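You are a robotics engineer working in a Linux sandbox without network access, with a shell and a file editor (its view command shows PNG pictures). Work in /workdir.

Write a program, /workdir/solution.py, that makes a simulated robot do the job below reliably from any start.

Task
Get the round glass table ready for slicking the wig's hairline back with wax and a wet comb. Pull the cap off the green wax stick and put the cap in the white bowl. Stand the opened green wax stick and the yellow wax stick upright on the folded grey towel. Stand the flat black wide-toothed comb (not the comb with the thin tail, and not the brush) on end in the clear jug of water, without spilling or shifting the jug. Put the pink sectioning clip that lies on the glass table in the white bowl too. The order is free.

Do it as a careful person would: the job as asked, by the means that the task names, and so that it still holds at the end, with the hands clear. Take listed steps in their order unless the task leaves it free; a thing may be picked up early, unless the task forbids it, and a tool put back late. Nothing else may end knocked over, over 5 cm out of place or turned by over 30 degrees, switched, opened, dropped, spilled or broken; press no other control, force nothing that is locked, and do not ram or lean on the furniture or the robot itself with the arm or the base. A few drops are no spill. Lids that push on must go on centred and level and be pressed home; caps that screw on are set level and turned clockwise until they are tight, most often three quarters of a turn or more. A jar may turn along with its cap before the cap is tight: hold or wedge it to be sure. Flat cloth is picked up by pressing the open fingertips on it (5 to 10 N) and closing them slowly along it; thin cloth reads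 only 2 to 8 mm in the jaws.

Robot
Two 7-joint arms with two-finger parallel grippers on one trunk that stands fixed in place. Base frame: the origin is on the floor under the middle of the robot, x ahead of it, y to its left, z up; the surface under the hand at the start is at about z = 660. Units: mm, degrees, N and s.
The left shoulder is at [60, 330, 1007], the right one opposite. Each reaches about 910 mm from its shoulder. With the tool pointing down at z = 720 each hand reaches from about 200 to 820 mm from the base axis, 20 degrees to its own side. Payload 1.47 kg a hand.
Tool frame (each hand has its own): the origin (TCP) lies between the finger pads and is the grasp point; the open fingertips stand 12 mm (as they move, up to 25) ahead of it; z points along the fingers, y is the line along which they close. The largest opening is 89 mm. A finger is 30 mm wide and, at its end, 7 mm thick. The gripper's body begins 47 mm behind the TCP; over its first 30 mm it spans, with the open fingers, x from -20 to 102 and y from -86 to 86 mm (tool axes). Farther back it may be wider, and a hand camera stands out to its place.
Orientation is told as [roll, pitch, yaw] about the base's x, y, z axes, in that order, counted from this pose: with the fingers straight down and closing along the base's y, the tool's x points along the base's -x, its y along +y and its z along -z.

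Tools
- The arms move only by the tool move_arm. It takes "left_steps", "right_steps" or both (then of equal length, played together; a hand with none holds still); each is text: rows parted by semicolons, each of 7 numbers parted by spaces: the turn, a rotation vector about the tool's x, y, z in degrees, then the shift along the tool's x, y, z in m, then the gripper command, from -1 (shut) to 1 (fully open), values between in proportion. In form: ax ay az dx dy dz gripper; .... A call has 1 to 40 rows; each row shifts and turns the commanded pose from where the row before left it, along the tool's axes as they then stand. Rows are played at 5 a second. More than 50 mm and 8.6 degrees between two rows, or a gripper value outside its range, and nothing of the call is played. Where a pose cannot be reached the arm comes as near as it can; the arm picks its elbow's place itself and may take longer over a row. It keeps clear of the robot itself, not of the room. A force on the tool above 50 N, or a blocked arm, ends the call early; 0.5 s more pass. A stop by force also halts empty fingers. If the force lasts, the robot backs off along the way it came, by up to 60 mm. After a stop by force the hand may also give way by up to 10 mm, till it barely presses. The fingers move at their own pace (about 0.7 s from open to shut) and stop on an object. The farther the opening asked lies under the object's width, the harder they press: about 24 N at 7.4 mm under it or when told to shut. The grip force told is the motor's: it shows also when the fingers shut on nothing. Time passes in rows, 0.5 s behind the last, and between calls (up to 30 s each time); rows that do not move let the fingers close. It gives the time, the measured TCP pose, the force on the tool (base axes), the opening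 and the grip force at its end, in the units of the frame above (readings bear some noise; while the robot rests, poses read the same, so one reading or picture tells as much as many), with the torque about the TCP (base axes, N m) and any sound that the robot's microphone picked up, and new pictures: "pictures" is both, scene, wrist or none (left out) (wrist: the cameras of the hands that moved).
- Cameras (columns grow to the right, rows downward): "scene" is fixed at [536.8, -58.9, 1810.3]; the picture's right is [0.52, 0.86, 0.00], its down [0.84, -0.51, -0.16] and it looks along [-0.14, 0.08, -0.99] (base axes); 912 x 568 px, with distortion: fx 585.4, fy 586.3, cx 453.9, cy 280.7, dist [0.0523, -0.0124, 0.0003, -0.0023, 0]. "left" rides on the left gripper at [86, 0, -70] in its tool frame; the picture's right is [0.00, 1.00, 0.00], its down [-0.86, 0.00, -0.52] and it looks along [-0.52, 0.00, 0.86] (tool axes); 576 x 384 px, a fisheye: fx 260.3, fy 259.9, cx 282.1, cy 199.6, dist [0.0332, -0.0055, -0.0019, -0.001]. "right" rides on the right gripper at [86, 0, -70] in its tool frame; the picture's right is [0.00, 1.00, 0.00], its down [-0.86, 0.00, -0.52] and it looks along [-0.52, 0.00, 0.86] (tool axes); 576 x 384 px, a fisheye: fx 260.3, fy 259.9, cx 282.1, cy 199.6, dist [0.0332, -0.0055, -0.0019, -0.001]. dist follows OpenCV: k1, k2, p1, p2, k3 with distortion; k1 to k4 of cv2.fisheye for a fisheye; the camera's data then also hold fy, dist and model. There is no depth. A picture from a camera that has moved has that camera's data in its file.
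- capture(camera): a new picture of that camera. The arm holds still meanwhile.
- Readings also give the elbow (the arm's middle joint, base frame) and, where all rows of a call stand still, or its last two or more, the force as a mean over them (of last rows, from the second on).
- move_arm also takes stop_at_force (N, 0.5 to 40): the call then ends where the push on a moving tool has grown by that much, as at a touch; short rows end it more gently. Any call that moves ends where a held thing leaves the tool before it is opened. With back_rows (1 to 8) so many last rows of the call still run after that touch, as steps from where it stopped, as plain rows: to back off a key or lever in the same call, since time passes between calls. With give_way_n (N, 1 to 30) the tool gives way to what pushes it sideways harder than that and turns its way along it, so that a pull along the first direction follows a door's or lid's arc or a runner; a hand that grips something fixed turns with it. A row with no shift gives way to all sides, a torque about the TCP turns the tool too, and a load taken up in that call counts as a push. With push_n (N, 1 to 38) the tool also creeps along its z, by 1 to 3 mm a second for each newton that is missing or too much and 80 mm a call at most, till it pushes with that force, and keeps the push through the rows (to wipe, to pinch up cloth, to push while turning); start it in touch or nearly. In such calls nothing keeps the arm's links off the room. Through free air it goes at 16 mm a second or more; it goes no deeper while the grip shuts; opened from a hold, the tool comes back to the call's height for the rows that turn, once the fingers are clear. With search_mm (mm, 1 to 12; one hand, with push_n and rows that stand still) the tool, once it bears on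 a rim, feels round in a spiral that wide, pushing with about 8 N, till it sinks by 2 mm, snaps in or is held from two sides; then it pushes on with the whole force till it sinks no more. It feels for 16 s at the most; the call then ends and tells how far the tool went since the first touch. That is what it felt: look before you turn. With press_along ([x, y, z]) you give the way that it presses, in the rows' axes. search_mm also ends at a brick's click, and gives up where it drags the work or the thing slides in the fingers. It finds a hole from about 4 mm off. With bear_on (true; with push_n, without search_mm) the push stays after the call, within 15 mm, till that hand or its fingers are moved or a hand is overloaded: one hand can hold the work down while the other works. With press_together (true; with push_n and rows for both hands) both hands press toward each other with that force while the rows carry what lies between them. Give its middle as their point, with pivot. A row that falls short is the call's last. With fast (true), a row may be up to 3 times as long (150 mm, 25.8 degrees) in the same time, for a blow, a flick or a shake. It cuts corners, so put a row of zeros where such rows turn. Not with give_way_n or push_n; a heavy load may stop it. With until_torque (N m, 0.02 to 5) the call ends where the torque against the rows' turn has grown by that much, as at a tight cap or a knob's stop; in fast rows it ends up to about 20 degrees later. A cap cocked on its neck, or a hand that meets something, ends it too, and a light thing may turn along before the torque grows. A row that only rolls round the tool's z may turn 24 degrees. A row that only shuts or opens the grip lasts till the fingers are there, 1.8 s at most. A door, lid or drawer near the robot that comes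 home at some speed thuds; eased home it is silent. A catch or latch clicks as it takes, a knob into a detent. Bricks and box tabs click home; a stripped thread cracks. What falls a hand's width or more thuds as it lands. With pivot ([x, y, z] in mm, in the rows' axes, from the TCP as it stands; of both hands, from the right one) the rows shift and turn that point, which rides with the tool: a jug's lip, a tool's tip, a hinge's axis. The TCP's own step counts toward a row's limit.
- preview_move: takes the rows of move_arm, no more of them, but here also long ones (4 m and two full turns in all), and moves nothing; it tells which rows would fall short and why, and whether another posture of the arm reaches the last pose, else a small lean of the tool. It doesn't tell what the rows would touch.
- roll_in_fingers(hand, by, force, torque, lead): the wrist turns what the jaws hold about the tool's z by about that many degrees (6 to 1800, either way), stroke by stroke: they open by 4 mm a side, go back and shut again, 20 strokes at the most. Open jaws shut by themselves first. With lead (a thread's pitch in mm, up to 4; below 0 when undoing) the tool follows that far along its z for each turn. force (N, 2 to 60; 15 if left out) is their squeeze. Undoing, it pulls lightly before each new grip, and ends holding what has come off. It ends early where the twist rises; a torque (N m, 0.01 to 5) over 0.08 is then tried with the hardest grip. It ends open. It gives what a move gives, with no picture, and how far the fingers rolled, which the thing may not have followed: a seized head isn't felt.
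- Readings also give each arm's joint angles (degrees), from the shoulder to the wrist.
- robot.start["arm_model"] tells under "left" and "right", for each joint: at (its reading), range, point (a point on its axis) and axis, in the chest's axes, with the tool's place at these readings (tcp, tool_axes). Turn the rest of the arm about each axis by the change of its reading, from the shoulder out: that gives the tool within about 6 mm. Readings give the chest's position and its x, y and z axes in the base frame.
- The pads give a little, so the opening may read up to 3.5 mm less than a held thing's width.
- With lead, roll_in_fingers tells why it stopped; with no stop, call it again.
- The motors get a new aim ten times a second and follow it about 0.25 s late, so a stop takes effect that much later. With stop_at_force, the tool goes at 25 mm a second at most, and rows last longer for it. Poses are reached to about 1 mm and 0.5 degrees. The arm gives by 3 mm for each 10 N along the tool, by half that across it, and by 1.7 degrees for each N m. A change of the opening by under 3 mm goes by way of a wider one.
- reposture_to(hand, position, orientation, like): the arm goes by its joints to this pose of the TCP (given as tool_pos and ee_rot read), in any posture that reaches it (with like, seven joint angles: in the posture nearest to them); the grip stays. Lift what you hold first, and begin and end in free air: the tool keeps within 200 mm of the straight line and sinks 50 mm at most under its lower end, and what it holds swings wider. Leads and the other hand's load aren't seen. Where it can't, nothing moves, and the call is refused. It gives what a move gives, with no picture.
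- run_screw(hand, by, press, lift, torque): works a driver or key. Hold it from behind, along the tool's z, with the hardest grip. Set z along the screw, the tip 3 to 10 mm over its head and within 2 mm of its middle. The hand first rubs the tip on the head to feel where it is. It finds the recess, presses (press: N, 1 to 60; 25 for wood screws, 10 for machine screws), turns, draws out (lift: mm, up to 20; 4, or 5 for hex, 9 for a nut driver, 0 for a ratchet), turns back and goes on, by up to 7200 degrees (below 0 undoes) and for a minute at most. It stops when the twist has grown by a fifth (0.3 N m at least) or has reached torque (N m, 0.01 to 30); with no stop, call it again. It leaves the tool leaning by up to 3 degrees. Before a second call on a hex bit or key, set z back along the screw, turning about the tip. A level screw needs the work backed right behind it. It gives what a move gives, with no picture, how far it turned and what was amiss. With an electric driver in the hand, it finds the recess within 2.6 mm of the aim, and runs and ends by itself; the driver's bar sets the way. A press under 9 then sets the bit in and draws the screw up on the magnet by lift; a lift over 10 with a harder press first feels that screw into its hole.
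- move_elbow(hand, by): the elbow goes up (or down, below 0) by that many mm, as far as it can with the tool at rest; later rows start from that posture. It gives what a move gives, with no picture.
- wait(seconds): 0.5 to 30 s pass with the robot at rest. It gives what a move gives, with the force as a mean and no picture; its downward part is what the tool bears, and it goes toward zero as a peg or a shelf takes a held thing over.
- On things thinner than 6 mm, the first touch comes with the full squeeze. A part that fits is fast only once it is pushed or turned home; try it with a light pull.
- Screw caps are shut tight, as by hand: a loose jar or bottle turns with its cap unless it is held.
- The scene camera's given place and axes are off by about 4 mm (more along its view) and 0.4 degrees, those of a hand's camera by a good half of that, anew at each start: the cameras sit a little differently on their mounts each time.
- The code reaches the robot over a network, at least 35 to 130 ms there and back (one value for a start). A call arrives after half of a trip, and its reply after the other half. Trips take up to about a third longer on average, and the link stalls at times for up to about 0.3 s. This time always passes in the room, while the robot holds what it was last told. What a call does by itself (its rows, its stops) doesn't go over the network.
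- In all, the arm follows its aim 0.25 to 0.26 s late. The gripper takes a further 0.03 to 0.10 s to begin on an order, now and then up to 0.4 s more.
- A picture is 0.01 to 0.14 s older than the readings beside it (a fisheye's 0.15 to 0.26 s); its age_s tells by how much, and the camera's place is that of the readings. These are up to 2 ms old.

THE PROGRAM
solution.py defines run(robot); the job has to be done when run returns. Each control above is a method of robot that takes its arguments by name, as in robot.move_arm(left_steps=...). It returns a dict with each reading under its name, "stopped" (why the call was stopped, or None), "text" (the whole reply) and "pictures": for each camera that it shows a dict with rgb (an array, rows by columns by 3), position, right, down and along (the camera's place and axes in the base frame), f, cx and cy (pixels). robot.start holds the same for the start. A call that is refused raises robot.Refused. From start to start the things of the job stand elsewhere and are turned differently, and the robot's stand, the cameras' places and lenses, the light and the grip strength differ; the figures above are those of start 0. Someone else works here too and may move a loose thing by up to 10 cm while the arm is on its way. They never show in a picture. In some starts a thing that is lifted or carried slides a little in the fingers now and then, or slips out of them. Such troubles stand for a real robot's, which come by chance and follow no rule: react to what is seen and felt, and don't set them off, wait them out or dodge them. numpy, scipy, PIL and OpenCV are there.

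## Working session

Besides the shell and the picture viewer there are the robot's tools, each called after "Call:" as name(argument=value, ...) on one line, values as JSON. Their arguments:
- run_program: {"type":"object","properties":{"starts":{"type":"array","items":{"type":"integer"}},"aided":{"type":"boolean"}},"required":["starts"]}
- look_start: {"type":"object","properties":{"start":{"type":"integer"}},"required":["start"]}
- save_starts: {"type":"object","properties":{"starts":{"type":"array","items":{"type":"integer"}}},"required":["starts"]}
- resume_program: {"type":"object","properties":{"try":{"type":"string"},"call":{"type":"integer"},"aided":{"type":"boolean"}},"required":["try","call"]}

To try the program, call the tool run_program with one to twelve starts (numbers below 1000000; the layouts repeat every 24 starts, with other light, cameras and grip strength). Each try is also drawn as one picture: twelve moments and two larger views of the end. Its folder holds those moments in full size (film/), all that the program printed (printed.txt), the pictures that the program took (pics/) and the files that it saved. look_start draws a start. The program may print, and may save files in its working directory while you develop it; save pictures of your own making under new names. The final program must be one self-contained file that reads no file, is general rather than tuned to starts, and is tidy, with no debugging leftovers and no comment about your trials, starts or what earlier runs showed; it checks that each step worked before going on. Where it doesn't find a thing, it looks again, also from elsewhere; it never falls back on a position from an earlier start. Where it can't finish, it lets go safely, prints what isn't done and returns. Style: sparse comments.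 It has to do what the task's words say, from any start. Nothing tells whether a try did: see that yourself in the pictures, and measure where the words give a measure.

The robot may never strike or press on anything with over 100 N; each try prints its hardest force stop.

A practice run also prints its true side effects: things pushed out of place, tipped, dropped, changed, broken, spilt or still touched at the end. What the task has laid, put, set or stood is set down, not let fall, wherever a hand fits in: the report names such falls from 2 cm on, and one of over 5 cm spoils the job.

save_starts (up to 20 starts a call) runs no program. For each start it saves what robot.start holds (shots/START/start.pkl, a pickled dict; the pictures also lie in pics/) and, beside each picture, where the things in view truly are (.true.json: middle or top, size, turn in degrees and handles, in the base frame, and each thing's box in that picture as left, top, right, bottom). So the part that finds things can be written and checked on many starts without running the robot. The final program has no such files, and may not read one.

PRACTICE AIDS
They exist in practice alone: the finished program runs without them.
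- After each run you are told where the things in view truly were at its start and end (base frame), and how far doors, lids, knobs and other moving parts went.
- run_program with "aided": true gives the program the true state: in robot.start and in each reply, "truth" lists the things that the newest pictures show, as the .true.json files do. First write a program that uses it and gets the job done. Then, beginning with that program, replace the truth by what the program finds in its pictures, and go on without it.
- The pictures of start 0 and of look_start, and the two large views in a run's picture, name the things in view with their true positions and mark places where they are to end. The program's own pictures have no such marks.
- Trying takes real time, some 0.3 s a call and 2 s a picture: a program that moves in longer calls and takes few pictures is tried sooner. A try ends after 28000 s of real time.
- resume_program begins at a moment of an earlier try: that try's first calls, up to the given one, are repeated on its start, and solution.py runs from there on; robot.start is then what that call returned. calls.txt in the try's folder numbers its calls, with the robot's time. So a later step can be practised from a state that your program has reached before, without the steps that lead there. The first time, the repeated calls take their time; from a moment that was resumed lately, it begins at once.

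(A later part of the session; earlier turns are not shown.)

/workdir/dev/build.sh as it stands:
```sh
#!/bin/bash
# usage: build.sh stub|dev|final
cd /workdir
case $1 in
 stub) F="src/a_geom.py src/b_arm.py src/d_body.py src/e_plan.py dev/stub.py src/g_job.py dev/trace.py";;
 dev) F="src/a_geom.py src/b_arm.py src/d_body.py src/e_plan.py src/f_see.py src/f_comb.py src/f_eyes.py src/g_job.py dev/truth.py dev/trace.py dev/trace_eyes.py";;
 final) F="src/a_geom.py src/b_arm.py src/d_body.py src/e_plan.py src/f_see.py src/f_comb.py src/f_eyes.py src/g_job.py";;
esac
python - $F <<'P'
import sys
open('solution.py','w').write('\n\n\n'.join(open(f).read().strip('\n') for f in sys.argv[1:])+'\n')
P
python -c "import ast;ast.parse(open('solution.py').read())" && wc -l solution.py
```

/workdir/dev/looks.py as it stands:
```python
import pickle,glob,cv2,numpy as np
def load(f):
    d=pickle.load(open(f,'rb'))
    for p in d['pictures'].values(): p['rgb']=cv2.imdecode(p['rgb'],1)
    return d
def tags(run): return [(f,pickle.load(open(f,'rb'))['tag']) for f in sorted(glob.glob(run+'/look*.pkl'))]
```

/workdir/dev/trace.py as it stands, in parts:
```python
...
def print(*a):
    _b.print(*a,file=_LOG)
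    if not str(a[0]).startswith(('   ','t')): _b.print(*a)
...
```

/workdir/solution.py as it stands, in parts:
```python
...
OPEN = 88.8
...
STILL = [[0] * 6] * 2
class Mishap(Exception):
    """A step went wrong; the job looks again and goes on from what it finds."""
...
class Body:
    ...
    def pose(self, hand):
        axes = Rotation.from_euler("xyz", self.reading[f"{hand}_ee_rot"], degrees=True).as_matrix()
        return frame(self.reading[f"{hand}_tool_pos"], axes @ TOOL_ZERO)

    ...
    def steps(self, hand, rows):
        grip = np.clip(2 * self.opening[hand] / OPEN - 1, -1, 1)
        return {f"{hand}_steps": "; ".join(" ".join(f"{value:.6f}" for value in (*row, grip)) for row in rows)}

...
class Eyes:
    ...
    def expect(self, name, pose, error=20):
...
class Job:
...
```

Call:
run_program(starts=[49,50,51,52,53,54], aided=true)

```text
start 49: the program ran to its end; ended at 327 s after 201 calls; force stops 0; side effects: none; picture: runs/012_start49/film.png
truly, at the start (base frame, mm): green hair wax stick middle [361.0, -361.0, 718.0], turned 45.0 degrees; tint bowl middle [242.0, -242.0, 689.0], turned 141.0 degrees; folded hand towel middle [561.0, -118.0, 687.0], turned 129.0 degrees; yellow hair wax stick middle [459.0, -569.0, 718.0], turned 23.0 degrees; wide-tooth comb middle [234.0, -52.0, 663.0], turned -145.0 degrees; water jug middle [674.0, -367.0, 717.0], turned 140.0 degrees; sectioning clip middle [333.0, -503.0, 665.0], turned 38.0 degrees; wax stick cap middle [361.0, -361.0, 766.0], turned 45.0 degrees; yellow stick wax middle [459.0, -569.0, 760.0], slid to 8.0 (shut 0.0, open 8.0); foam mousse pump middle [637.0, 140.0, 821.0], slid to -0.0 (shut 0.0, open 13.0); pink clip jaw middle [333.0, -503.0, 672.0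], turned to -0.0 degrees (shut 0.0, open 28.0); green wax stick twist base middle [361.0, -361.0, 666.0], turned to -0.0 degrees (shut 0.0, open 540.0); yellow wax stick twist base middle [459.0, -569.0, 666.0], turned to 540.0 degrees (shut 0.0, open 540.0); foam mousse bottle middle [636.0, 141.0, 733.0], turned 45.0 degrees; tail comb middle [608.0, -559.0, 662.0], turned 70.0 degrees
truly, at the end (base frame, mm): green hair wax stick middle [524.0, -74.0, 774.0], turned 73.0 degrees; tint bowl middle [243.0, -243.0, 689.0], turned 141.0 degrees; folded hand towel middle [561.0, -118.0, 687.0], turned 129.0 degrees; yellow hair wax stick middle [593.0, -161.0, 774.0], turned 98.0 degrees; wide-tooth comb middle [681.0, -408.0, 769.0], turned 89.0 degrees; water jug middle [674.0, -367.0, 717.0], turned 140.0 degrees; sectioning clip middle [227.0, -257.0, 696.0], turned 165.0 degrees; yellow stick wax middle [593.0, -161.0, 815.0], slid to 8.0 (shut 0.0, open 8.0); pink clip jaw middle [230.0, -257.0, 701.0], turned to -0.0 degrees (shut 0.0, open 28.0); wax stick cap middle [255.0, -232.0, 681.0], turned 29.0 degrees; foam mousse pump middle [637.0, 140.0, 821.0], slid to -0.0 (shut 0.0, open 13.0)
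truly, parts that move: yellow stick wax slides from 0 (shut) to 8 (open) mm: 8 at the start, 8 to 8 on the way, 8 at the end; foam mousse pump slides from 0 (shut) to 13 (open) mm: -0 at the start, -0 to -0 on the way, -0 at the end; pink clip jaw turns from 0 (shut) to 28 (open) degrees: -0 at the start, -0 to -0 on the way, -0 at the end; green wax stick twist base turns from 0 (shut) to 540 (open) degrees: -0 at the start, -0 to 1.5 on the way, 1.5 at the end; yellow wax stick twist base turns from 0 (shut) to 540 (open) degrees: 540 at the start, 538.8 to 540 on the way, 538.9 at the end
Looking again: the clip is not where it was.
Done.

start 50: the program ran to its end; ended at 328 s after 192 calls; force stops 0; side effects: none; picture: runs/012_start50/film.png
truly, at the start (base frame, mm): green hair wax stick middle [560.0, -100.0, 718.0], turned 90.0 degrees; tint bowl middle [401.0, -121.0, 689.0], turned 44.0 degrees; folded hand towel middle [503.0, 175.0, 687.0], turned 171.0 degrees; yellow hair wax stick middle [777.0, -177.0, 718.0], turned 68.0 degrees; wide-tooth comb middle [232.0, 64.0, 663.0], turned -72.0 degrees; water jug middle [734.0, 64.0, 717.0], turned 36.0 degrees; sectioning clip middle [660.0, -212.0, 665.0], turned -26.0 degrees; foam mousse pump middle [401.0, 450.0, 821.0], slid to -0.0 (shut 0.0, open 13.0); wax stick cap middle [560.0, -100.0, 766.0], turned 90.0 degrees; foam mousse bottle middle [400.0, 450.0, 733.0], turned 90.0 degrees
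truly, at the end (base frame, mm): green hair wax stick middle [558.0, 169.0, 774.0], turned 62.0 degrees; tint bowl middle [402.0, -122.0, 689.0], turned 45.0 degrees; folded hand towel middle [503.0, 175.0, 687.0], turned 171.0 degrees; yellow hair wax stick middle [447.0, 189.0, 774.0], turned 84.0 degrees; wide-tooth comb middle [746.0, 76.0, 756.0], turned -137.0 degrees; water jug middle [734.0, 64.0, 717.0], turned 36.0 degrees; sectioning clip middle [375.0, -128.0, 697.0], turned -47.0 degrees; foam mousse pump middle [401.0, 450.0, 821.0], slid to -0.0 (shut 0.0, open 13.0); yellow stick wax middle [447.0, 189.0, 815.0], slid to 8.0 (shut 0.0, open 8.0); foam mousse bottle middle [400.0, 450.0, 733.0], turned 90.0 degrees; yellow wax stick twist base middle [447.0, 189.0, 721.0], turned to 540.0 degrees (shut 0.0, open 540.0)
truly, parts that move: foam mousse pump slides from 0 (shut) to 13 (open) mm: -0 at the start, -0 to -0 on the way, -0 at the end; yellow stick wax slides from 0 (shut) to 8 (open) mm: 8 at the start, 8 to 8 on the way, 8 at the end; green wax stick twist base turns from 0 (shut) to 540 (open) degrees: -0 at the start, -0 to 0.1 on the way, -0 at the end; pink clip jaw turns from 0 (shut) to 28 (open) degrees: -0 at the start, -0 to -0 on the way, -0 at the end; yellow wax stick twist base turns from 0 (shut) to 540 (open) degrees: 540 at the start, 539.9 to 540 on the way, 540 at the end
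Done.

start 51: the program ran to its end; ended at 334 s after 202 calls; force stops 0; side effects: none; picture: runs/012_start51/film.png
truly, at the start (base frame, mm): green hair wax stick middle [510.0, -100.0, 718.0], turned 90.0 degrees; tint bowl middle [390.0, -154.0, 689.0], turned -12.0 degrees; folded hand towel middle [428.0, 162.0, 687.0], turned -96.0 degrees; yellow hair wax stick middle [727.0, -177.0, 718.0], turned 68.0 degrees; wide-tooth comb middle [278.0, 299.0, 663.0], turned -92.0 degrees; water jug middle [625.0, 31.0, 717.0], turned 21.0 degrees; sectioning clip middle [606.0, -109.0, 665.0], turned -17.0 degrees; wax stick cap middle [510.0, -100.0, 766.0], turned 90.0 degrees; foam mousse pump middle [351.0, 450.0, 821.0], slid to -0.0 (shut 0.0, open 13.0); green wax stick twist base middle [510.0, -100.0, 666.0], turned to -0.0 degrees (shut 0.0, open 540.0); yellow stick wax middle [727.0, -177.0, 760.0], slid to 8.0 (shut 0.0, open 8.0); foam mousse bottle middle [350.0, 450.0, 733.0], turned 90.0 degrees; pink clip jaw middle [605.0, -109.0, 672.0], turned to -0.0 degrees (shut 0.0, open 28.0)
truly, at the end (base frame, mm): green hair wax stick middle [428.0, 103.0, 774.0], turned 105.0 degrees; tint bowl middle [390.0, -154.0, 689.0], turned -12.0 degrees; folded hand towel middle [428.0, 162.0, 687.0], turned -96.0 degrees; yellow hair wax stick middle [435.0, 217.0, 774.0], turned 27.0 degrees; wide-tooth comb middle [616.0, 54.0, 756.0], turned -90.0 degrees; water jug middle [625.0, 31.0, 717.0], turned 21.0 degrees; sectioning clip middle [374.0, -142.0, 696.0], turned 89.0 degrees; foam mousse pump middle [351.0, 450.0, 821.0], slid to -0.0 (shut 0.0, open 13.0); yellow stick wax middle [435.0, 217.0, 815.0], slid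 to 8.0 (shut 0.0, open 8.0); foam mousse bottle middle [350.0, 450.0, 733.0], turned 90.0 degrees; yellow wax stick twist base middle [435.0, 217.0, 721.0], turned to 539.9 degrees (shut 0.0, open 540.0)
truly, parts that move: foam mousse pump slides from 0 (shut) to 13 (open) mm: -0 at the start, -0 to -0 on the way, -0 at the end; green wax stick twist base turns from 0 (shut) to 540 (open) degrees: -0 at the start, -0 to 0.3 on the way, 0.3 at the end; yellow stick wax slides from 0 (shut) to 8 (open) mm: 8 at the start, 8 to 8 on the way, 8 at the end; pink clip jaw turns from 0 (shut) to 28 (open) degrees: -0 at the start, -0 to -0 on the way, -0 at the end; yellow wax stick twist base turns from 0 (shut) to 540 (open) degrees: 540 at the start, 539.9 to 540 on the way, 539.9 at the end
Looking again: the comb slipped out of the fingers.
Done.

start 52: the program ran to its end; ended at 328 s after 205 calls; force stops 0; side effects: none; picture: runs/012_start52/film.png
truly, at the start (base frame, mm): green hair wax stick middle [537.0, -113.0, 718.0], turned 45.0 degrees; tint bowl middle [418.0, 11.0, 689.0], turned -76.0 degrees; folded hand towel middle [625.0, 148.0, 687.0], turned 52.0 degrees; yellow hair wax stick middle [636.0, -322.0, 718.0], turned 23.0 degrees; wide-tooth comb middle [601.0, 387.0, 663.0], turned 30.0 degrees; water jug middle [790.0, -22.0, 717.0], turned -128.0 degrees; sectioning clip middle [714.0, -261.0, 665.0], turned -135.0 degrees; wax stick cap middle [537.0, -113.0, 766.0], turned 45.0 degrees; yellow stick wax middle [636.0, -322.0, 760.0], slid to 8.0 (shut 0.0, open 8.0); green wax stick twist base middle [537.0, -113.0, 666.0], turned to -0.0 degrees (shut 0.0, open 540.0)
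truly, at the end (base frame, mm): green hair wax stick middle [659.0, 194.0, 774.0], turned 57.0 degrees; tint bowl middle [419.0, 11.0, 689.0], turned -75.0 degrees; folded hand towel middle [625.0, 148.0, 687.0], turned 52.0 degrees; yellow hair wax stick middle [591.0, 108.0, 774.0], turned -22.0 degrees; wide-tooth comb middle [802.0, -41.0, 756.0], turned 104.0 degrees; water jug middle [790.0, -22.0, 717.0], turned -127.0 degrees; sectioning clip middle [416.0, -4.0, 695.0], turned 14.0 degrees; yellow stick wax middle [591.0, 108.0, 815.0], slid to 8.0 (shut 0.0, open 8.0)
truly, parts that move: yellow stick wax slides from 0 (shut) to 8 (open) mm: 8 at the start, 8 to 8 on the way, 8 at the end; green wax stick twist base turns from 0 (shut) to 540 (open) degrees: -0 at the start, -0 to 0.6 on the way, 0 at the end; pink clip jaw turns from 0 (shut) to 28 (open) degrees: -0 at the start, -0 to 4.8 on the way, -0 at the end; yellow wax stick twist base turns from 0 (shut) to 540 (open) degrees: 540 at the start, 539.8 to 540 on the way, 540 at the end; foam mousse pump slides from 0 (shut) to 13 (open) mm: -0 at the start, -0 to -0 on the way, -0 at the end
Looking again: the clip slipped out of the fingers.
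Done.

start 53: the program ran to its end; ended at 279 s after 169 calls; force stops 0; side effects: none; picture: runs/012_start53/film.png
truly, at the start (base frame, mm): green hair wax stick middle [560.0, 0.0, 718.0], turned 90.0 degrees; tint bowl middle [413.0, 34.0, 689.0], turned 29.0 degrees; folded hand towel middle [517.0, 321.0, 687.0], turned 103.0 degrees; yellow hair wax stick middle [777.0, -78.0, 718.0], turned 68.0 degrees; wide-tooth comb middle [259.0, 392.0, 663.0], turned 112.0 degrees; water jug middle [852.0, 252.0, 717.0], turned 107.0 degrees; sectioning clip middle [720.0, 18.0, 665.0], turned 41.0 degrees; foam mousse pump middle [401.0, 550.0, 821.0], slid to -0.0 (shut 0.0, open 13.0); wax stick cap middle [560.0, 0.0, 766.0], turned 90.0 degrees; foam mousse bottle middle [400.0, 550.0, 733.0], turned 90.0 degrees; green wax stick twist base middle [560.0, 0.0, 666.0], turned to -0.0 degrees (shut 0.0, open 540.0); yellow stick wax middle [777.0, -78.0, 760.0], slid to 8.0 (shut 0.0, open 8.0); vent brush middle [650.0, 617.0, 671.0], turned 90.0 degrees; pink clip jaw middle [719.0, 18.0, 672.0], turned to -0.0 degrees (shut 0.0, open 28.0)
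truly, at the end (base frame, mm): green hair wax stick middle [500.0, 377.0, 774.0], turned 167.0 degrees; tint bowl middle [416.0, 29.0, 689.0], turned 37.0 degrees; folded hand towel middle [517.0, 321.0, 687.0], turned 103.0 degrees; yellow hair wax stick middle [525.0, 269.0, 774.0], turned 128.0 degrees; wide-tooth comb middle [881.0, 250.0, 756.0], turned -165.0 degrees; water jug middle [852.0, 252.0, 717.0], turned 107.0 degrees; sectioning clip middle [404.0, 17.0, 695.0], turned -15.0 degrees; foam mousse pump middle [401.0, 550.0, 821.0], slid to -0.0 (shut 0.0, open 13.0); yellow stick wax middle [525.0, 269.0, 815.0], slid to 8.0 (shut 0.0, open 8.0); foam mousse bottle middle [400.0, 550.0, 733.0], turned 90.0 degrees; yellow wax stick twist base middle [525.0, 269.0, 721.0], turned to 540.0 degrees (shut 0.0, open 540.0)
truly, parts that move: foam mousse pump slides from 0 (shut) to 13 (open) mm: -0 at the start, -0 to -0 on the way, -0 at the end; green wax stick twist base turns from 0 (shut) to 540 (open) degrees: -0 at the start, -0 to 0.1 on the way, 0.1 at the end; yellow stick wax slides from 0 (shut) to 8 (open) mm: 8 at the start, 8 to 8 on the way, 8 at the end; pink clip jaw turns from 0 (shut) to 28 (open) degrees: -0 at the start, -0 to -0 on the way, -0 at the end; yellow wax stick twist base turns from 0 (shut) to 540 (open) degrees: 540 at the start, 539.8 to 540 on the way, 540 at the end
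Done.

start 54: the program ran to its end; ended at 349 s after 199 calls; force stops 0; side effects: none; picture: runs/012_start54/film.png
truly, at the start (base frame, mm): green hair wax stick middle [560.0, 0.0, 718.0], turned 90.0 degrees; tint bowl middle [251.0, 150.0, 689.0], turned -111.0 degrees; folded hand towel middle [521.0, 245.0, 687.0], turned 78.0 degrees; yellow hair wax stick middle [777.0, -77.0, 718.0], turned 68.0 degrees; wide-tooth comb middle [279.0, 357.0, 663.0], turned 19.0 degrees; water jug middle [767.0, 264.0, 717.0], turned -83.0 degrees; sectioning clip middle [669.0, -96.0, 665.0], turned -162.0 degrees; wax stick cap middle [560.0, 0.0, 766.0], turned 90.0 degrees; foam mousse pump middle [401.0, 550.0, 821.0], slid to -0.0 (shut 0.0, open 13.0); green wax stick twist base middle [560.0, 0.0, 666.0], turned to -0.0 degrees (shut 0.0, open 540.0); foam mousse bottle middle [400.0, 550.0, 733.0], turned 90.0 degrees; pink clip jaw middle [670.0, -96.0, 672.0], turned to -0.0 degrees (shut 0.0, open 28.0); yellow stick wax middle [777.0, -77.0, 760.0], slid to 8.0 (shut 0.0, open 8.0)
truly, at the end (base frame, mm): green hair wax stick middle [525.0, 307.0, 774.0], turned 151.0 degrees; tint bowl middle [251.0, 150.0, 689.0], turned -111.0 degrees; folded hand towel middle [521.0, 245.0, 687.0], turned 78.0 degrees; yellow hair wax stick middle [501.0, 190.0, 774.0], turned 97.0 degrees; wide-tooth comb middle [752.0, 251.0, 756.0], turned 58.0 degrees; water jug middle [767.0, 264.0, 717.0], turned -83.0 degrees; sectioning clip middle [239.0, 164.0, 695.0], turned -110.0 degrees; foam mousse pump middle [401.0, 550.0, 821.0], slid to -0.0 (shut 0.0, open 13.0); yellow stick wax middle [501.0, 190.0, 815.0], slid to 8.0 (shut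 0.0, open 8.0); foam mousse bottle middle [400.0, 550.0, 733.0], turned 90.0 degrees; yellow wax stick twist base middle [501.0, 190.0, 721.0], turned to 540.0 degrees (shut 0.0, open 540.0)
truly, parts that move: foam mousse pump slides from 0 (shut) to 13 (open) mm: -0 at the start, -0 to -0 on the way, -0 at the end; green wax stick twist base turns from 0 (shut) to 540 (open) degrees: -0 at the start, -0 to 0.5 on the way, 0.5 at the end; pink clip jaw turns from 0 (shut) to 28 (open) degrees: -0 at the start, -0 to -0 on the way, -0 at the end; yellow stick wax slides from 0 (shut) to 8 (open) mm: 8 at the start, 8 to 8 on the way, 8 at the end; yellow wax stick twist base turns from 0 (shut) to 540 (open) degrees: 540 at the start, 539.9 to 540 on the way, 540 at the end
Done.
```

```bash
cd /workdir && cat runs/012_start49/log.txt | cut -c1-190
```

```text
   look00 survey t9 cpu1 shift [0. 0. 0.]
      towel: ANY towel q0.79 s0.98 v1.8 e5.4 -> at [ 567. -120.  660.] ERR 7
      bowl: ANY bowl q0.83 s0.83 v1.0 e7.5 -> at [ 256. -247.  660.] ERR 15
      yellow: ANY yellow q0.61 s0.87 v0.6 e6.6 -> at [ 463. -574.  660.] ERR 6
      green: ANY capped q0.62 s0.93 v0.6 e4.5 -> at [ 363. -362.  660.] ERR 2
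      clip: ANY clip q0.48 s0.98 v-0.0 e5.3 -> at [ 334. -507.  660.] ERR 5
      towel: towel q0.79 s0.99 v1.8 e5.6 -> at [ 562. -113.  660.] ERR 5
      bowl: bowl q0.85 s0.84 v1.0 e7.4 -> at [ 241. -242.  660.] ERR 1
      jug: ANY jug q0.85 s1.00 v2.2 e4.7 -> at [ 683. -375.  660.] ERR 2
      bottle: ANY bottle q0.67 s0.91 v1.0 e6.9 -> at [640. 144. 660.]
      yellow: yellow q0.75 s0.81 v1.2 e6.5 -> at [ 462. -573.  660.] ERR 5
      green: capped q0.81 s0.94 v1.5 e4.4 -> at [ 362. -362.  660.] ERR 2
      clip: clip q0.80 s0.99 v1.2 e5.0 -> at [ 333. -507.  660.] ERR 4
      comb: ANY comb q0.74 s0.96 v2.8 e6.9 -> at [233. -53. 663.] ERR 1
t9 STEP cap left cost 1.9 bowl
   look01 right green - t30 cpu16 shift [-16.   6.   0.]
      green: capped q0.90 s0.94 v0.8 e3.8 -> at [ 363. -361.  660.] ERR 2
   look02 right green - t32 cpu16 shift [-16.   6.   0.]
      green: capped q0.89 s0.97 v0.8 e3.0 -> at [ 362. -361.  660.] ERR 1
   look03 right green - t34 cpu16 shift [-16.   6.   0.]
      green: capped q0.88 s0.98 v0.8 e2.9 -> at [ 362. -362.  660.] ERR 2
   t56 l [ 363. -361.  823.] gap 48.7  ['heard: pop']
   look04 left bowl cap t70 cpu17 shift [-16.   6.   0.]
      bowl: bowl q0.90 s0.88 v0.8 e3.2 -> at [ 247. -240.  660.] ERR 5
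   t78 l [ 251. -234.  700.] gap 48.7 touch 
   look05 survey t91 cpu18 shift [-16.   6.   0.]
      towel: towel q0.79 s0.99 v1.8 e5.6 -> kept ERR 5
      bowl: bowl q0.81 s0.62 v0.8 e9.2 -> kept ERR 6
      jug: jug q0.85 s1.00 v2.2 e4.7 -> at [ 683. -374.  660.] ERR 2
      bottle: bottle q0.66 s0.91 v0.9 e6.9 -> kept
      yellow: yellow q0.72 s0.82 v1.0 e7.6 -> kept ERR 5
      green: green q0.83 s0.80 v1.1 e5.7 -> kept ERR 1
      cap: cap q0.85 s0.84 v1.2 e6.3 -> at [ 256. -230.  670.] ERR 3
      clip: clip q0.79 s0.99 v1.2 e5.2 -> kept ERR 4
      comb: comb q0.74 s0.94 v2.9 e7.1 -> kept ERR 1
t91 STEP green left cost 0.0 towel
   look06 left green - t104 cpu23 shift [-16.   6.   0.]
      green: green q0.93 s0.92 v0.9 e3.7 -> kept ERR 1
   look07 left green - t106 cpu23 shift [-16.   6.   0.]
      green: green q0.93 s0.98 v0.9 e3.1 -> kept ERR 1
   look08 left green - t108 cpu23 shift [-16.   6.   0.]
      green: green q0.74 s0.95 v0.5 e3.8 -> kept ERR 1
   look09 left towel green t120 cpu25 shift [-16.   6.   0.]
      towel: towel q0.79 s0.86 v1.3 e5.0 -> at [ 558. -117.  660.] ERR 3
   t124 l [524. -73. 794.] gap 45.1 touch 
   look10 survey t133 cpu25 shift [-16.   6.   0.]
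      towel: towel q0.77 s0.90 v1.4 e7.0 -> kept ERR 3
      bowl: bowl q0.83 s0.62 v0.9 e9.2 -> kept ERR 6
      jug: jug q0.86 s1.00 v2.2 e4.7 -> at [ 682. -375.  660.] ERR 2
      bottle: bottle q0.66 s0.91 v0.9 e7.0 -> kept
      yellow: yellow q0.67 s0.82 v0.8 e7.9 -> kept ERR 5
      green: green q0.80 s0.76 v1.4 e6.9 -> at [527. -72. 715.] ERR 4
      cap: cap q0.85 s0.85 v1.2 e6.4 -> kept ERR 3
      clip: clip q0.79 s0.99 v1.2 e5.3 -> kept ERR 4
      comb: comb q0.75 s0.94 v2.9 e7.1 -> kept ERR 1
t133 STEP yellow right cost 0.0 towel
   look11 right yellow - t144 cpu29 shift [-16.   6.   0.]
      yellow: yellow q0.82 s0.79 v0.6 e5.0 -> at [ 460. -569.  660.] ERR 1
   look12 right yellow - t146 cpu30 shift [-16.   6.   0.]
      yellow: yellow q0.89 s0.82 v0.7 e3.7 -> at [ 460. -570.  660.] ERR 1
   look13 right yellow - t148 cpu30 shift [-16.   6.   0.]
      yellow: yellow q0.89 s0.82 v0.7 e3.6 -> at [ 460. -571.  660.] ERR 2
   look14 right towel yellow t160 cpu31 shift [-16.   6.   0.]
      towel: towel q0.79 s0.81 v1.3 e6.2 -> kept ERR 3
   t165 r [ 595. -163.  794.] gap 45.4 touch 
   look15 survey t176 cpu31 shift [-16.   6.   0.]
      towel: towel q0.72 s0.80 v1.1 e7.4 -> kept ERR 3
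      bowl: bowl q0.80 s0.62 v0.8 e9.2 -> kept ERR 6
      jug: jug q0.84 s1.00 v2.1 e4.7 -> at [ 682. -375.  660.] ERR 2
      bottle: bottle q0.66 s0.91 v0.9 e6.8 -> at [640. 144. 660.]
      yellow: yellow q0.74 s0.76 v1.1 e6.9 -> at [ 596. -159.  715.] ERR 3
      green: green q0.81 s0.76 v1.4 e6.7 -> at [527. -72. 715.] ERR 4
      cap: cap q0.85 s0.85 v1.2 e6.3 -> at [ 256. -230.  670.] ERR 3
      clip: clip q0.78 s0.99 v1.2 e5.3 -> kept ERR 4
      comb: comb q0.75 s0.94 v2.9 e7.1 -> kept ERR 1
t176 STEP clip right cost 1.7 bowl
   look16 right clip - t184 cpu34 shift [-16.   6.   0.]
      clip: clip q0.74 s0.99 v0.5 e4.3 -> at [ 333. -505.  660.] ERR 2
   look17 right clip - t186 cpu34 shift [-16.   6.   0.]
      clip: clip q0.73 s0.99 v0.5 e3.7 -> at [ 332. -504.  660.] ERR 1
   look18 right clip - t188 cpu35 shift [-16.   6.   0.]
      clip: clip q0.00 s0.73 v-0.7 e10.8 -> LOST
Looking again: the clip is not where it was.
   look19 survey t195 cpu35 shift [-16.   6.   0.]
      towel: towel q0.74 s0.80 v1.2 e7.3 -> kept ERR 3
      bowl: bowl q0.80 s0.62 v0.9 e9.0 -> kept ERR 6
      jug: jug q0.83 s1.00 v2.1 e4.7 -> kept ERR 2
      bottle: bottle q0.66 s0.91 v0.9 e6.8 -> at [640. 144. 660.]
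      yellow: yellow q0.74 s0.79 v1.1 e6.6 -> at [ 596. -159.  715.] ERR 3
      green: green q0.79 s0.77 v1.4 e7.0 -> kept ERR 4
      cap: cap q0.85 s0.84 v1.2 e6.3 -> kept ERR 3
      clip: ANY clip q0.83 s0.99 v1.4 e4.7 -> at [ 292. -432.  660.] ERR 2
      comb: comb q0.75 s0.94 v2.9 e7.1 -> kept ERR 1
t195 STEP clip right cost 3.0 bowl
   look20 right clip - t203 cpu38 shift [-16.   6.   0.]
      clip: clip q0.71 s1.00 v0.5 e4.5 -> at [ 291. -432.  660.] ERR 2
   look21 right clip - t206 cpu38 shift [-16.   6.   0.]
      clip: clip q0.75 s0.99 v0.6 e3.5 -> at [ 293. -431.  660.] ERR 2
   look22 right clip - t208 cpu38 shift [-16.   6.   0.]
      clip: clip q0.79 s0.99 v0.6 e3.1 -> at [ 293. -431.  660.] ERR 2
   t212 r [ 324. -424.  688.] gap 41.5 touch 
   look23 right bowl clip t223 cpu39 shift [-16.   6.   0.]
      bowl: bowl q0.77 s0.39 v0.5 e9.2 -> kept ERR 6
   t230 r [ 217. -256.  744.] gap 12.1 touch 
   look24 survey t242 cpu40 shift [-16.   6.   0.]
      towel: towel q0.74 s0.80 v1.2 e7.4 -> kept ERR 3
      bowl: bowl q0.75 s0.49 v0.6 e9.6 -> kept ERR 5
      jug: jug q0.83 s1.00 v2.1 e4.7 -> kept ERR 2
      bottle: bottle q0.66 s0.91 v0.9 e6.7 -> at [640. 143. 660.]
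      yellow: yellow q0.75 s0.78 v1.2 e6.5 -> at [ 596. -159.  715.] ERR 3
      green: green q0.80 s0.77 v1.4 e7.0 -> kept ERR 4
      cap: cap q0.85 s0.77 v1.1 e7.0 -> kept ERR 3
      clip: clip q0.78 s0.82 v1.0 e6.0 -> at [ 222. -255.  701.] ERR 6
      comb: comb q0.75 s0.94 v2.9 e7.1 -> kept ERR 1
t242 STEP comb left cost 9.7 slide
   look25 left comb - t252 cpu45 shift [-16.   6.   0.]
      comb: comb q0.63 s1.00 v1.6 e3.5 -> at [234. -56. 663.] ERR 4
   look26 left comb - t254 cpu45 shift [-16.   6.   0.]
      comb: comb q0.77 s1.00 v1.8 e2.8 -> at [234. -54. 663.] ERR 2
   look27 left comb - t256 cpu45 shift [-16.   6.   0.]
      comb: comb q0.77 s1.00 v1.7 e2.7 -> at [234. -53. 663.] ERR 2
   t261 l [244. -21. 688.] gap 66.5 touch 
   look28 survey t273 cpu46 shift [-16.   6.   0.]
      towel: towel q0.73 s0.80 v1.1 e7.4 -> kept ERR 3
      bowl: bowl q0.76 s0.49 v0.6 e9.9 -> kept ERR 5
      jug: jug q0.84 s1.00 v2.1 e4.7 -> kept ERR 2
      bottle: bottle q0.66 s0.91 v0.9 e6.8 -> kept
      yellow: yellow q0.74 s0.77 v1.1 e6.7 -> kept ERR 3
      green: green q0.81 s0.76 v1.4 e6.7 -> at [527. -72. 715.] ERR 4
      cap: cap q0.84 s0.77 v1.1 e7.1 -> kept ERR 3
      clip: clip q0.77 s0.84 v1.0 e6.0 -> at [ 222. -255.  701.] ERR 6
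      comb: comb q0.74 s1.00 v3.1 e6.6 -> at [253. -50. 663.] ERR 0
t273 STEP comb right cost 0.2 jug
   look29 right comb - t284 cpu50 shift [-16.   6.   0.]
      comb: comb q0.70 s1.00 v1.6 e3.7 -> at [255. -49. 663.] ERR 2
   look30 right comb - t287 cpu50 shift [-16.   6.   0.]
      comb: comb q0.74 s1.00 v1.5 e3.1 -> at [254. -51. 663.] ERR 2
   look31 right comb - t289 cpu50 shift [-16.   6.   0.]
      comb: comb q0.77 s1.00 v1.4 e2.9 -> at [255. -50. 663.] ERR 2
   t294 r [295.   5. 685.] gap 49.9 touch 
   look32 right jug comb t305 cpu51 shift [-16.   6.   0.]
      jug: jug q0.75 s1.00 v0.8 e7.5 -> kept ERR 2
   t315 r [ 691. -389.  836.] gap 24.8 touch 
   look33 survey t326 cpu52 shift [-16.   6.   0.]
      towel: towel q0.73 s0.80 v1.1 e7.3 -> kept ERR 3
      bowl: bowl q0.76 s0.49 v0.6 e9.9 -> kept ERR 5
      jug: jug q0.76 s1.00 v1.6 e4.7 -> kept ERR 2
      bottle: bottle q0.66 s0.91 v0.9 e6.8 -> kept
      yellow: yellow q0.75 s0.77 v1.2 e6.7 -> kept ERR 3
      green: green q0.81 s0.77 v1.4 e6.7 -> kept ERR 4
      cap: cap q0.84 s0.77 v1.1 e7.1 -> kept ERR 3
      clip: clip q0.77 s0.84 v0.9 e6.0 -> kept ERR 6
      new in jug 0.59
Done.
```

View /workdir/runs/012_start49/film.png

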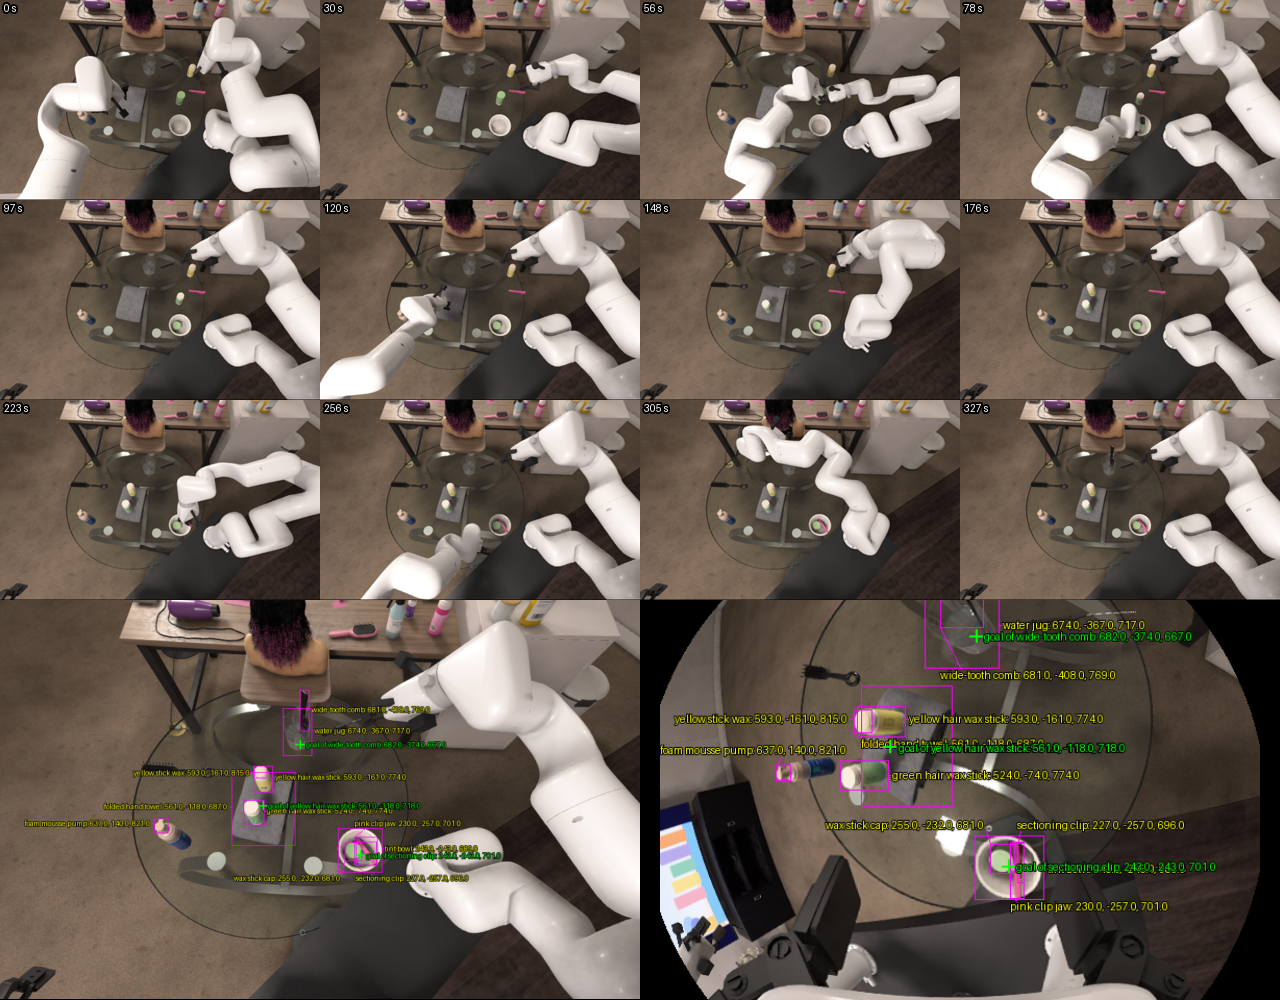

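```bash
cd /workdir && ls runs/012_start49/film runs/012_start49/pics | head -100 | tr '\n' ' '; tail -22 runs/012_start49/calls.txt | cut -c1-260; python - <<'P'
import sys;sys.path.insert(0,'dev')
from looks import *
d=load('runs/012_start49/look33.pkl')
for k,t in d['truth'].items():
    if 'comb' in k or 'jug' in k: print(t)
P
```

```text
runs/012_start49/film: 00_0s.png 01_30s.png 02_56s.png 03_78s.png 04_97s.png 05_120s.png 06_148s.png 07_176s.png 08_223s.png 09_256s.png 10_305s.png 11_327s.png  runs/012_start49/pics: 000_left.json 000_left.png 000_right.json 000_right.png 000_scene.json 000_scene.png 006_scene.json 006_scene.png 007_left.json 007_left.png 008_right.json 008_right.png 016_right.json 016_right.png 018_right.json 018_right.png 020_right.json 020_right.png 044_scene.json 044_scene.png 045_left.json 045_left.png 046_right.json 046_right.png 058_scene.json 058_scene.png 059_left.json 059_left.png 060_right.json 060_right.png 068_left.json 068_left.png 070_left.json 070_left.png 072_left.json 072_left.png 080_scene.json 080_scene.png 081_left.json 081_left.png 082_right.json 082_right.png 091_scene.json 091_scene.png 092_left.json 092_left.png 093_right.json 093_right.png 100_right.json 100_right.png 102_right.json 102_right.png 105_right.json 105_right.png 112_scene.json 112_scene.png 113_left.json 113_left.png 114_right.json 114_right.png 124_scene.json 124_scene.png 125_left.json 125_left.png 126_right.json 126_right.png 131_right.json 131_right.png 134_right.json 134_right.png 136_right.json 136_right.png 140_scene.json 140_scene.png 141_left.json 141_left.png 142_right.json 142_right.png 147_right.json 147_right.png 150_right.json 150_right.png 152_right.json 152_right.png 161_scene.json 180 288.8 s capture
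181 290.2 s move_arm
182 292.2 s move_arm
183 293.6 s move_arm
184 294.8 s move_arm
185 296.2 s move_arm
186 296.6 s preview_move
187 304.6 s move_arm
188 304.6 s capture
189 304.8 s capture
190 305.0 s capture
191 306.6 s move_arm
192 314.8 s move_arm
193 316.0 s move_arm
194 319.0 s move_arm
195 320.6 s move_arm
196 322.8 s reposture_to
197 324.8 s reposture_to
198 326.1 s move_arm
199 326.2 s capture
200 326.4 s capture
201 326.6 s capture
{'name': 'wide-tooth comb', 'centre': [681.0, -408.0, 769.0], 'size': [210.0, 46.0, 6.0], 'yaw': 89.0, 'tilt': 83, 'foot_top_z': [664.0, 873.0]}
{'name': 'water jug', 'centre': [674.0, -367.0, 717.0], 'size': [133.0, 95.0, 115.0], 'yaw': 140.0, 'tilt': 0, 'foot_top_z': [660.0, 775.0], 'handles': [[628.0, -328.0, 723.0]]}
```

```bash
cd /workdir && for s in 51 52; do echo == $s; grep -v '^      ' runs/012_start$s/log.txt | cut -c1-190 | grep -v look; done; grep -A14 'slipped' runs/012_start51/log.txt | cut -c1-190;  grep -A14 'slipped' runs/012_start52/log.txt | cut -c1-190
```

```text
== 51
t10 STEP cap left cost 5.6 bowl
   t56 l [508. -93. 823.] gap 48.3  ['heard: pop']
   t82 l [ 399. -158.  699.] gap 48.3 touch 
t95 STEP green left cost 0.0 towel
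   t128 l [428. 102. 795.] gap 45.2 touch 
t139 STEP yellow right cost 0.4 towel
   t172 r [436. 216. 795.] gap 44.7 touch 
t182 STEP clip right cost 5.7 bowl
   t202 r [ 633. -120.  686.] gap 41.8 touch 
   t218 r [ 372. -134.  745.] gap 12.1 touch 
t228 STEP comb left cost 8.7 jug
   t252 l [270. 368. 685.] gap 49.9 touch 
   t257 l [269. 372. 826.] gap 0.0 stopped in row 8 (left hand): the held thing left the tool; the commanded pose is now the measured one 
Looking again: the comb slipped out of the fingers.
t268 STEP comb left cost 10.5 jug
   t296 l [269. 351. 685.] gap 49.5 touch 
   t320 l [628.  87. 798.] gap 22.0 touch 
Done.
== 52
t10 STEP cap left cost 1.5 bowl
   t57 l [ 538. -110.  822.] gap 49.0  ['heard: pop']
   t98 l [415.  20. 698.] gap 48.3 touch 
t109 STEP green left cost 0.0 towel
   t140 l [657. 196. 793.] gap 45.1 touch 
t149 STEP yellow right cost 0.0 towel
   t180 r [589. 107. 795.] gap 45.2 touch 
t189 STEP clip right cost 0.1 bowl
   t207 r [ 696. -278.  684.] gap 42.2 touch 
   t215 r [ 560. -123.  815.] gap 0.2 stopped in row 25 (right hand): the held thing left the tool; the commanded pose is now the measured one 
Looking again: the clip slipped out of the fingers.
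t226 STEP clip right cost 0.0 bowl
   t247 r [ 607. -156.  684.] gap 42.0 touch 
   t263 r [404. -11. 731.] gap 14.6 touch 
t274 STEP comb left cost 0.7 jug
   t295 l [552. 346. 685.] gap 50.1 touch 
   t316 l [807. -25. 833.] gap 24.5 touch 
Done.
Looking again: the comb slipped out of the fingers.
   look24 survey t268 cpu42 shift [ 7. -2.  0.]
      towel: towel q0.77 s0.76 v1.1 e7.6 -> kept ERR 5
      bowl: bowl q0.67 s0.61 v0.6 e9.3 -> kept ERR 2
      jug: jug q0.88 s1.00 v2.4 e5.2 -> kept ERR 3
      bottle: bottle q0.68 s0.89 v0.9 e7.0 -> kept ERR 1
      yellow: yellow q0.69 s0.82 v0.9 e7.2 -> kept ERR 2
      green: green q0.84 s0.84 v1.8 e5.9 -> kept ERR 3
      cap: cap q0.91 s0.78 v1.7 e5.9 -> kept
      clip: clip q0.78 s0.91 v1.3 e6.0 -> kept ERR 11
      comb: ANY comb q0.72 s1.00 v3.0 e6.3 -> at [280. 303. 663.] ERR 4
t268 STEP comb left cost 10.5 jug
   look25 left comb - t287 cpu50 shift [ 7. -2.  0.]
      comb: comb q0.81 s1.00 v1.9 e3.6 -> at [276. 303. 663.] ERR 2
   look26 left comb - t289 cpu51 shift [ 7. -2.  0.]
Looking again: the clip slipped out of the fingers.
   look21 survey t226 cpu37 shift [-1.  2.  0.]
      towel: towel q0.83 s0.83 v1.6 e6.5 -> kept ERR 5
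      bowl: bowl q0.78 s0.76 v1.1 e6.4 -> kept ERR 2
      jug: jug q0.90 s1.00 v2.5 e5.6 -> kept ERR 1
      bottle: bottle q0.59 s0.88 v0.3 e9.3 -> kept
      yellow: yellow q0.83 s0.82 v1.6 e5.5 -> at [589. 110. 715.] ERR 3
      green: green q0.87 s0.86 v1.8 e5.6 -> kept ERR 2
      cap: cap q0.86 s0.79 v1.5 e7.3 -> kept
      clip: ANY clip q0.73 s0.92 v1.3 e6.2 -> at [ 608. -179.  660.] ERR 1
      comb: comb q0.76 s1.00 v4.1 e4.5 -> kept ERR 8
t226 STEP clip right cost 0.0 bowl
   look22 right clip - t238 cpu42 shift [-1.  2.  0.]
      clip: clip q0.66 s0.93 v0.4 e5.2 -> at [ 609. -180.  660.] ERR 2
   look23 right clip - t240 cpu42 shift [-1.  2.  0.]
```

```bash
cd /workdir && cat > dev/inject.py <<'P'
# ---------------------------------------------------------------- DEV: drops on purpose
_DROPS=__DROPS__
def _inject():
    carry=Job.carry;done=set()
    def carry2(s,name,hand,*poses):
        if name in _DROPS and name not in done and len(poses)==2:
            done.add(name);b=s.body
            rng=np.random.default_rng(int(abs(sum(b.robot.start['left_tool_pos']))*10)+len(name)+__SEED__)
            rows=b.rows(hand,poses,22)[:40];k=int(rng.integers(2,len(rows)))
            s.eyes.expect(name,None)
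            a=b.steps(hand,rows[:k])[hand+'_steps'];b.opening[hand]=OPEN;c=b.steps(hand,(rows[k:k+3]+STILL)[:40-k])[hand+'_steps']
            b.reading=b.robot.move_arm(**{hand+'_steps':a+'; '+c});b.aim[hand]=b.pose(hand)
            print('DROP',name,k,len(rows),b.pose(hand)[:3,3].round())
            raise Mishap(f"the {name} slipped out of the fingers")
        return carry(s,name,hand,*poses)
    Job.carry=carry2
_inject()
P
cat > dev/drop.sh <<'P'
#!/bin/bash
cd /workdir; dev/build.sh dev >/dev/null; sed "s/__DROPS__/$1/; s/__SEED__/${2:-0}/" dev/inject.py >> solution.py; wc -l solution.py
P
chmod +x dev/drop.sh; dev/drop.sh "('green','yellow')"
```

```text
1643 solution.py
```

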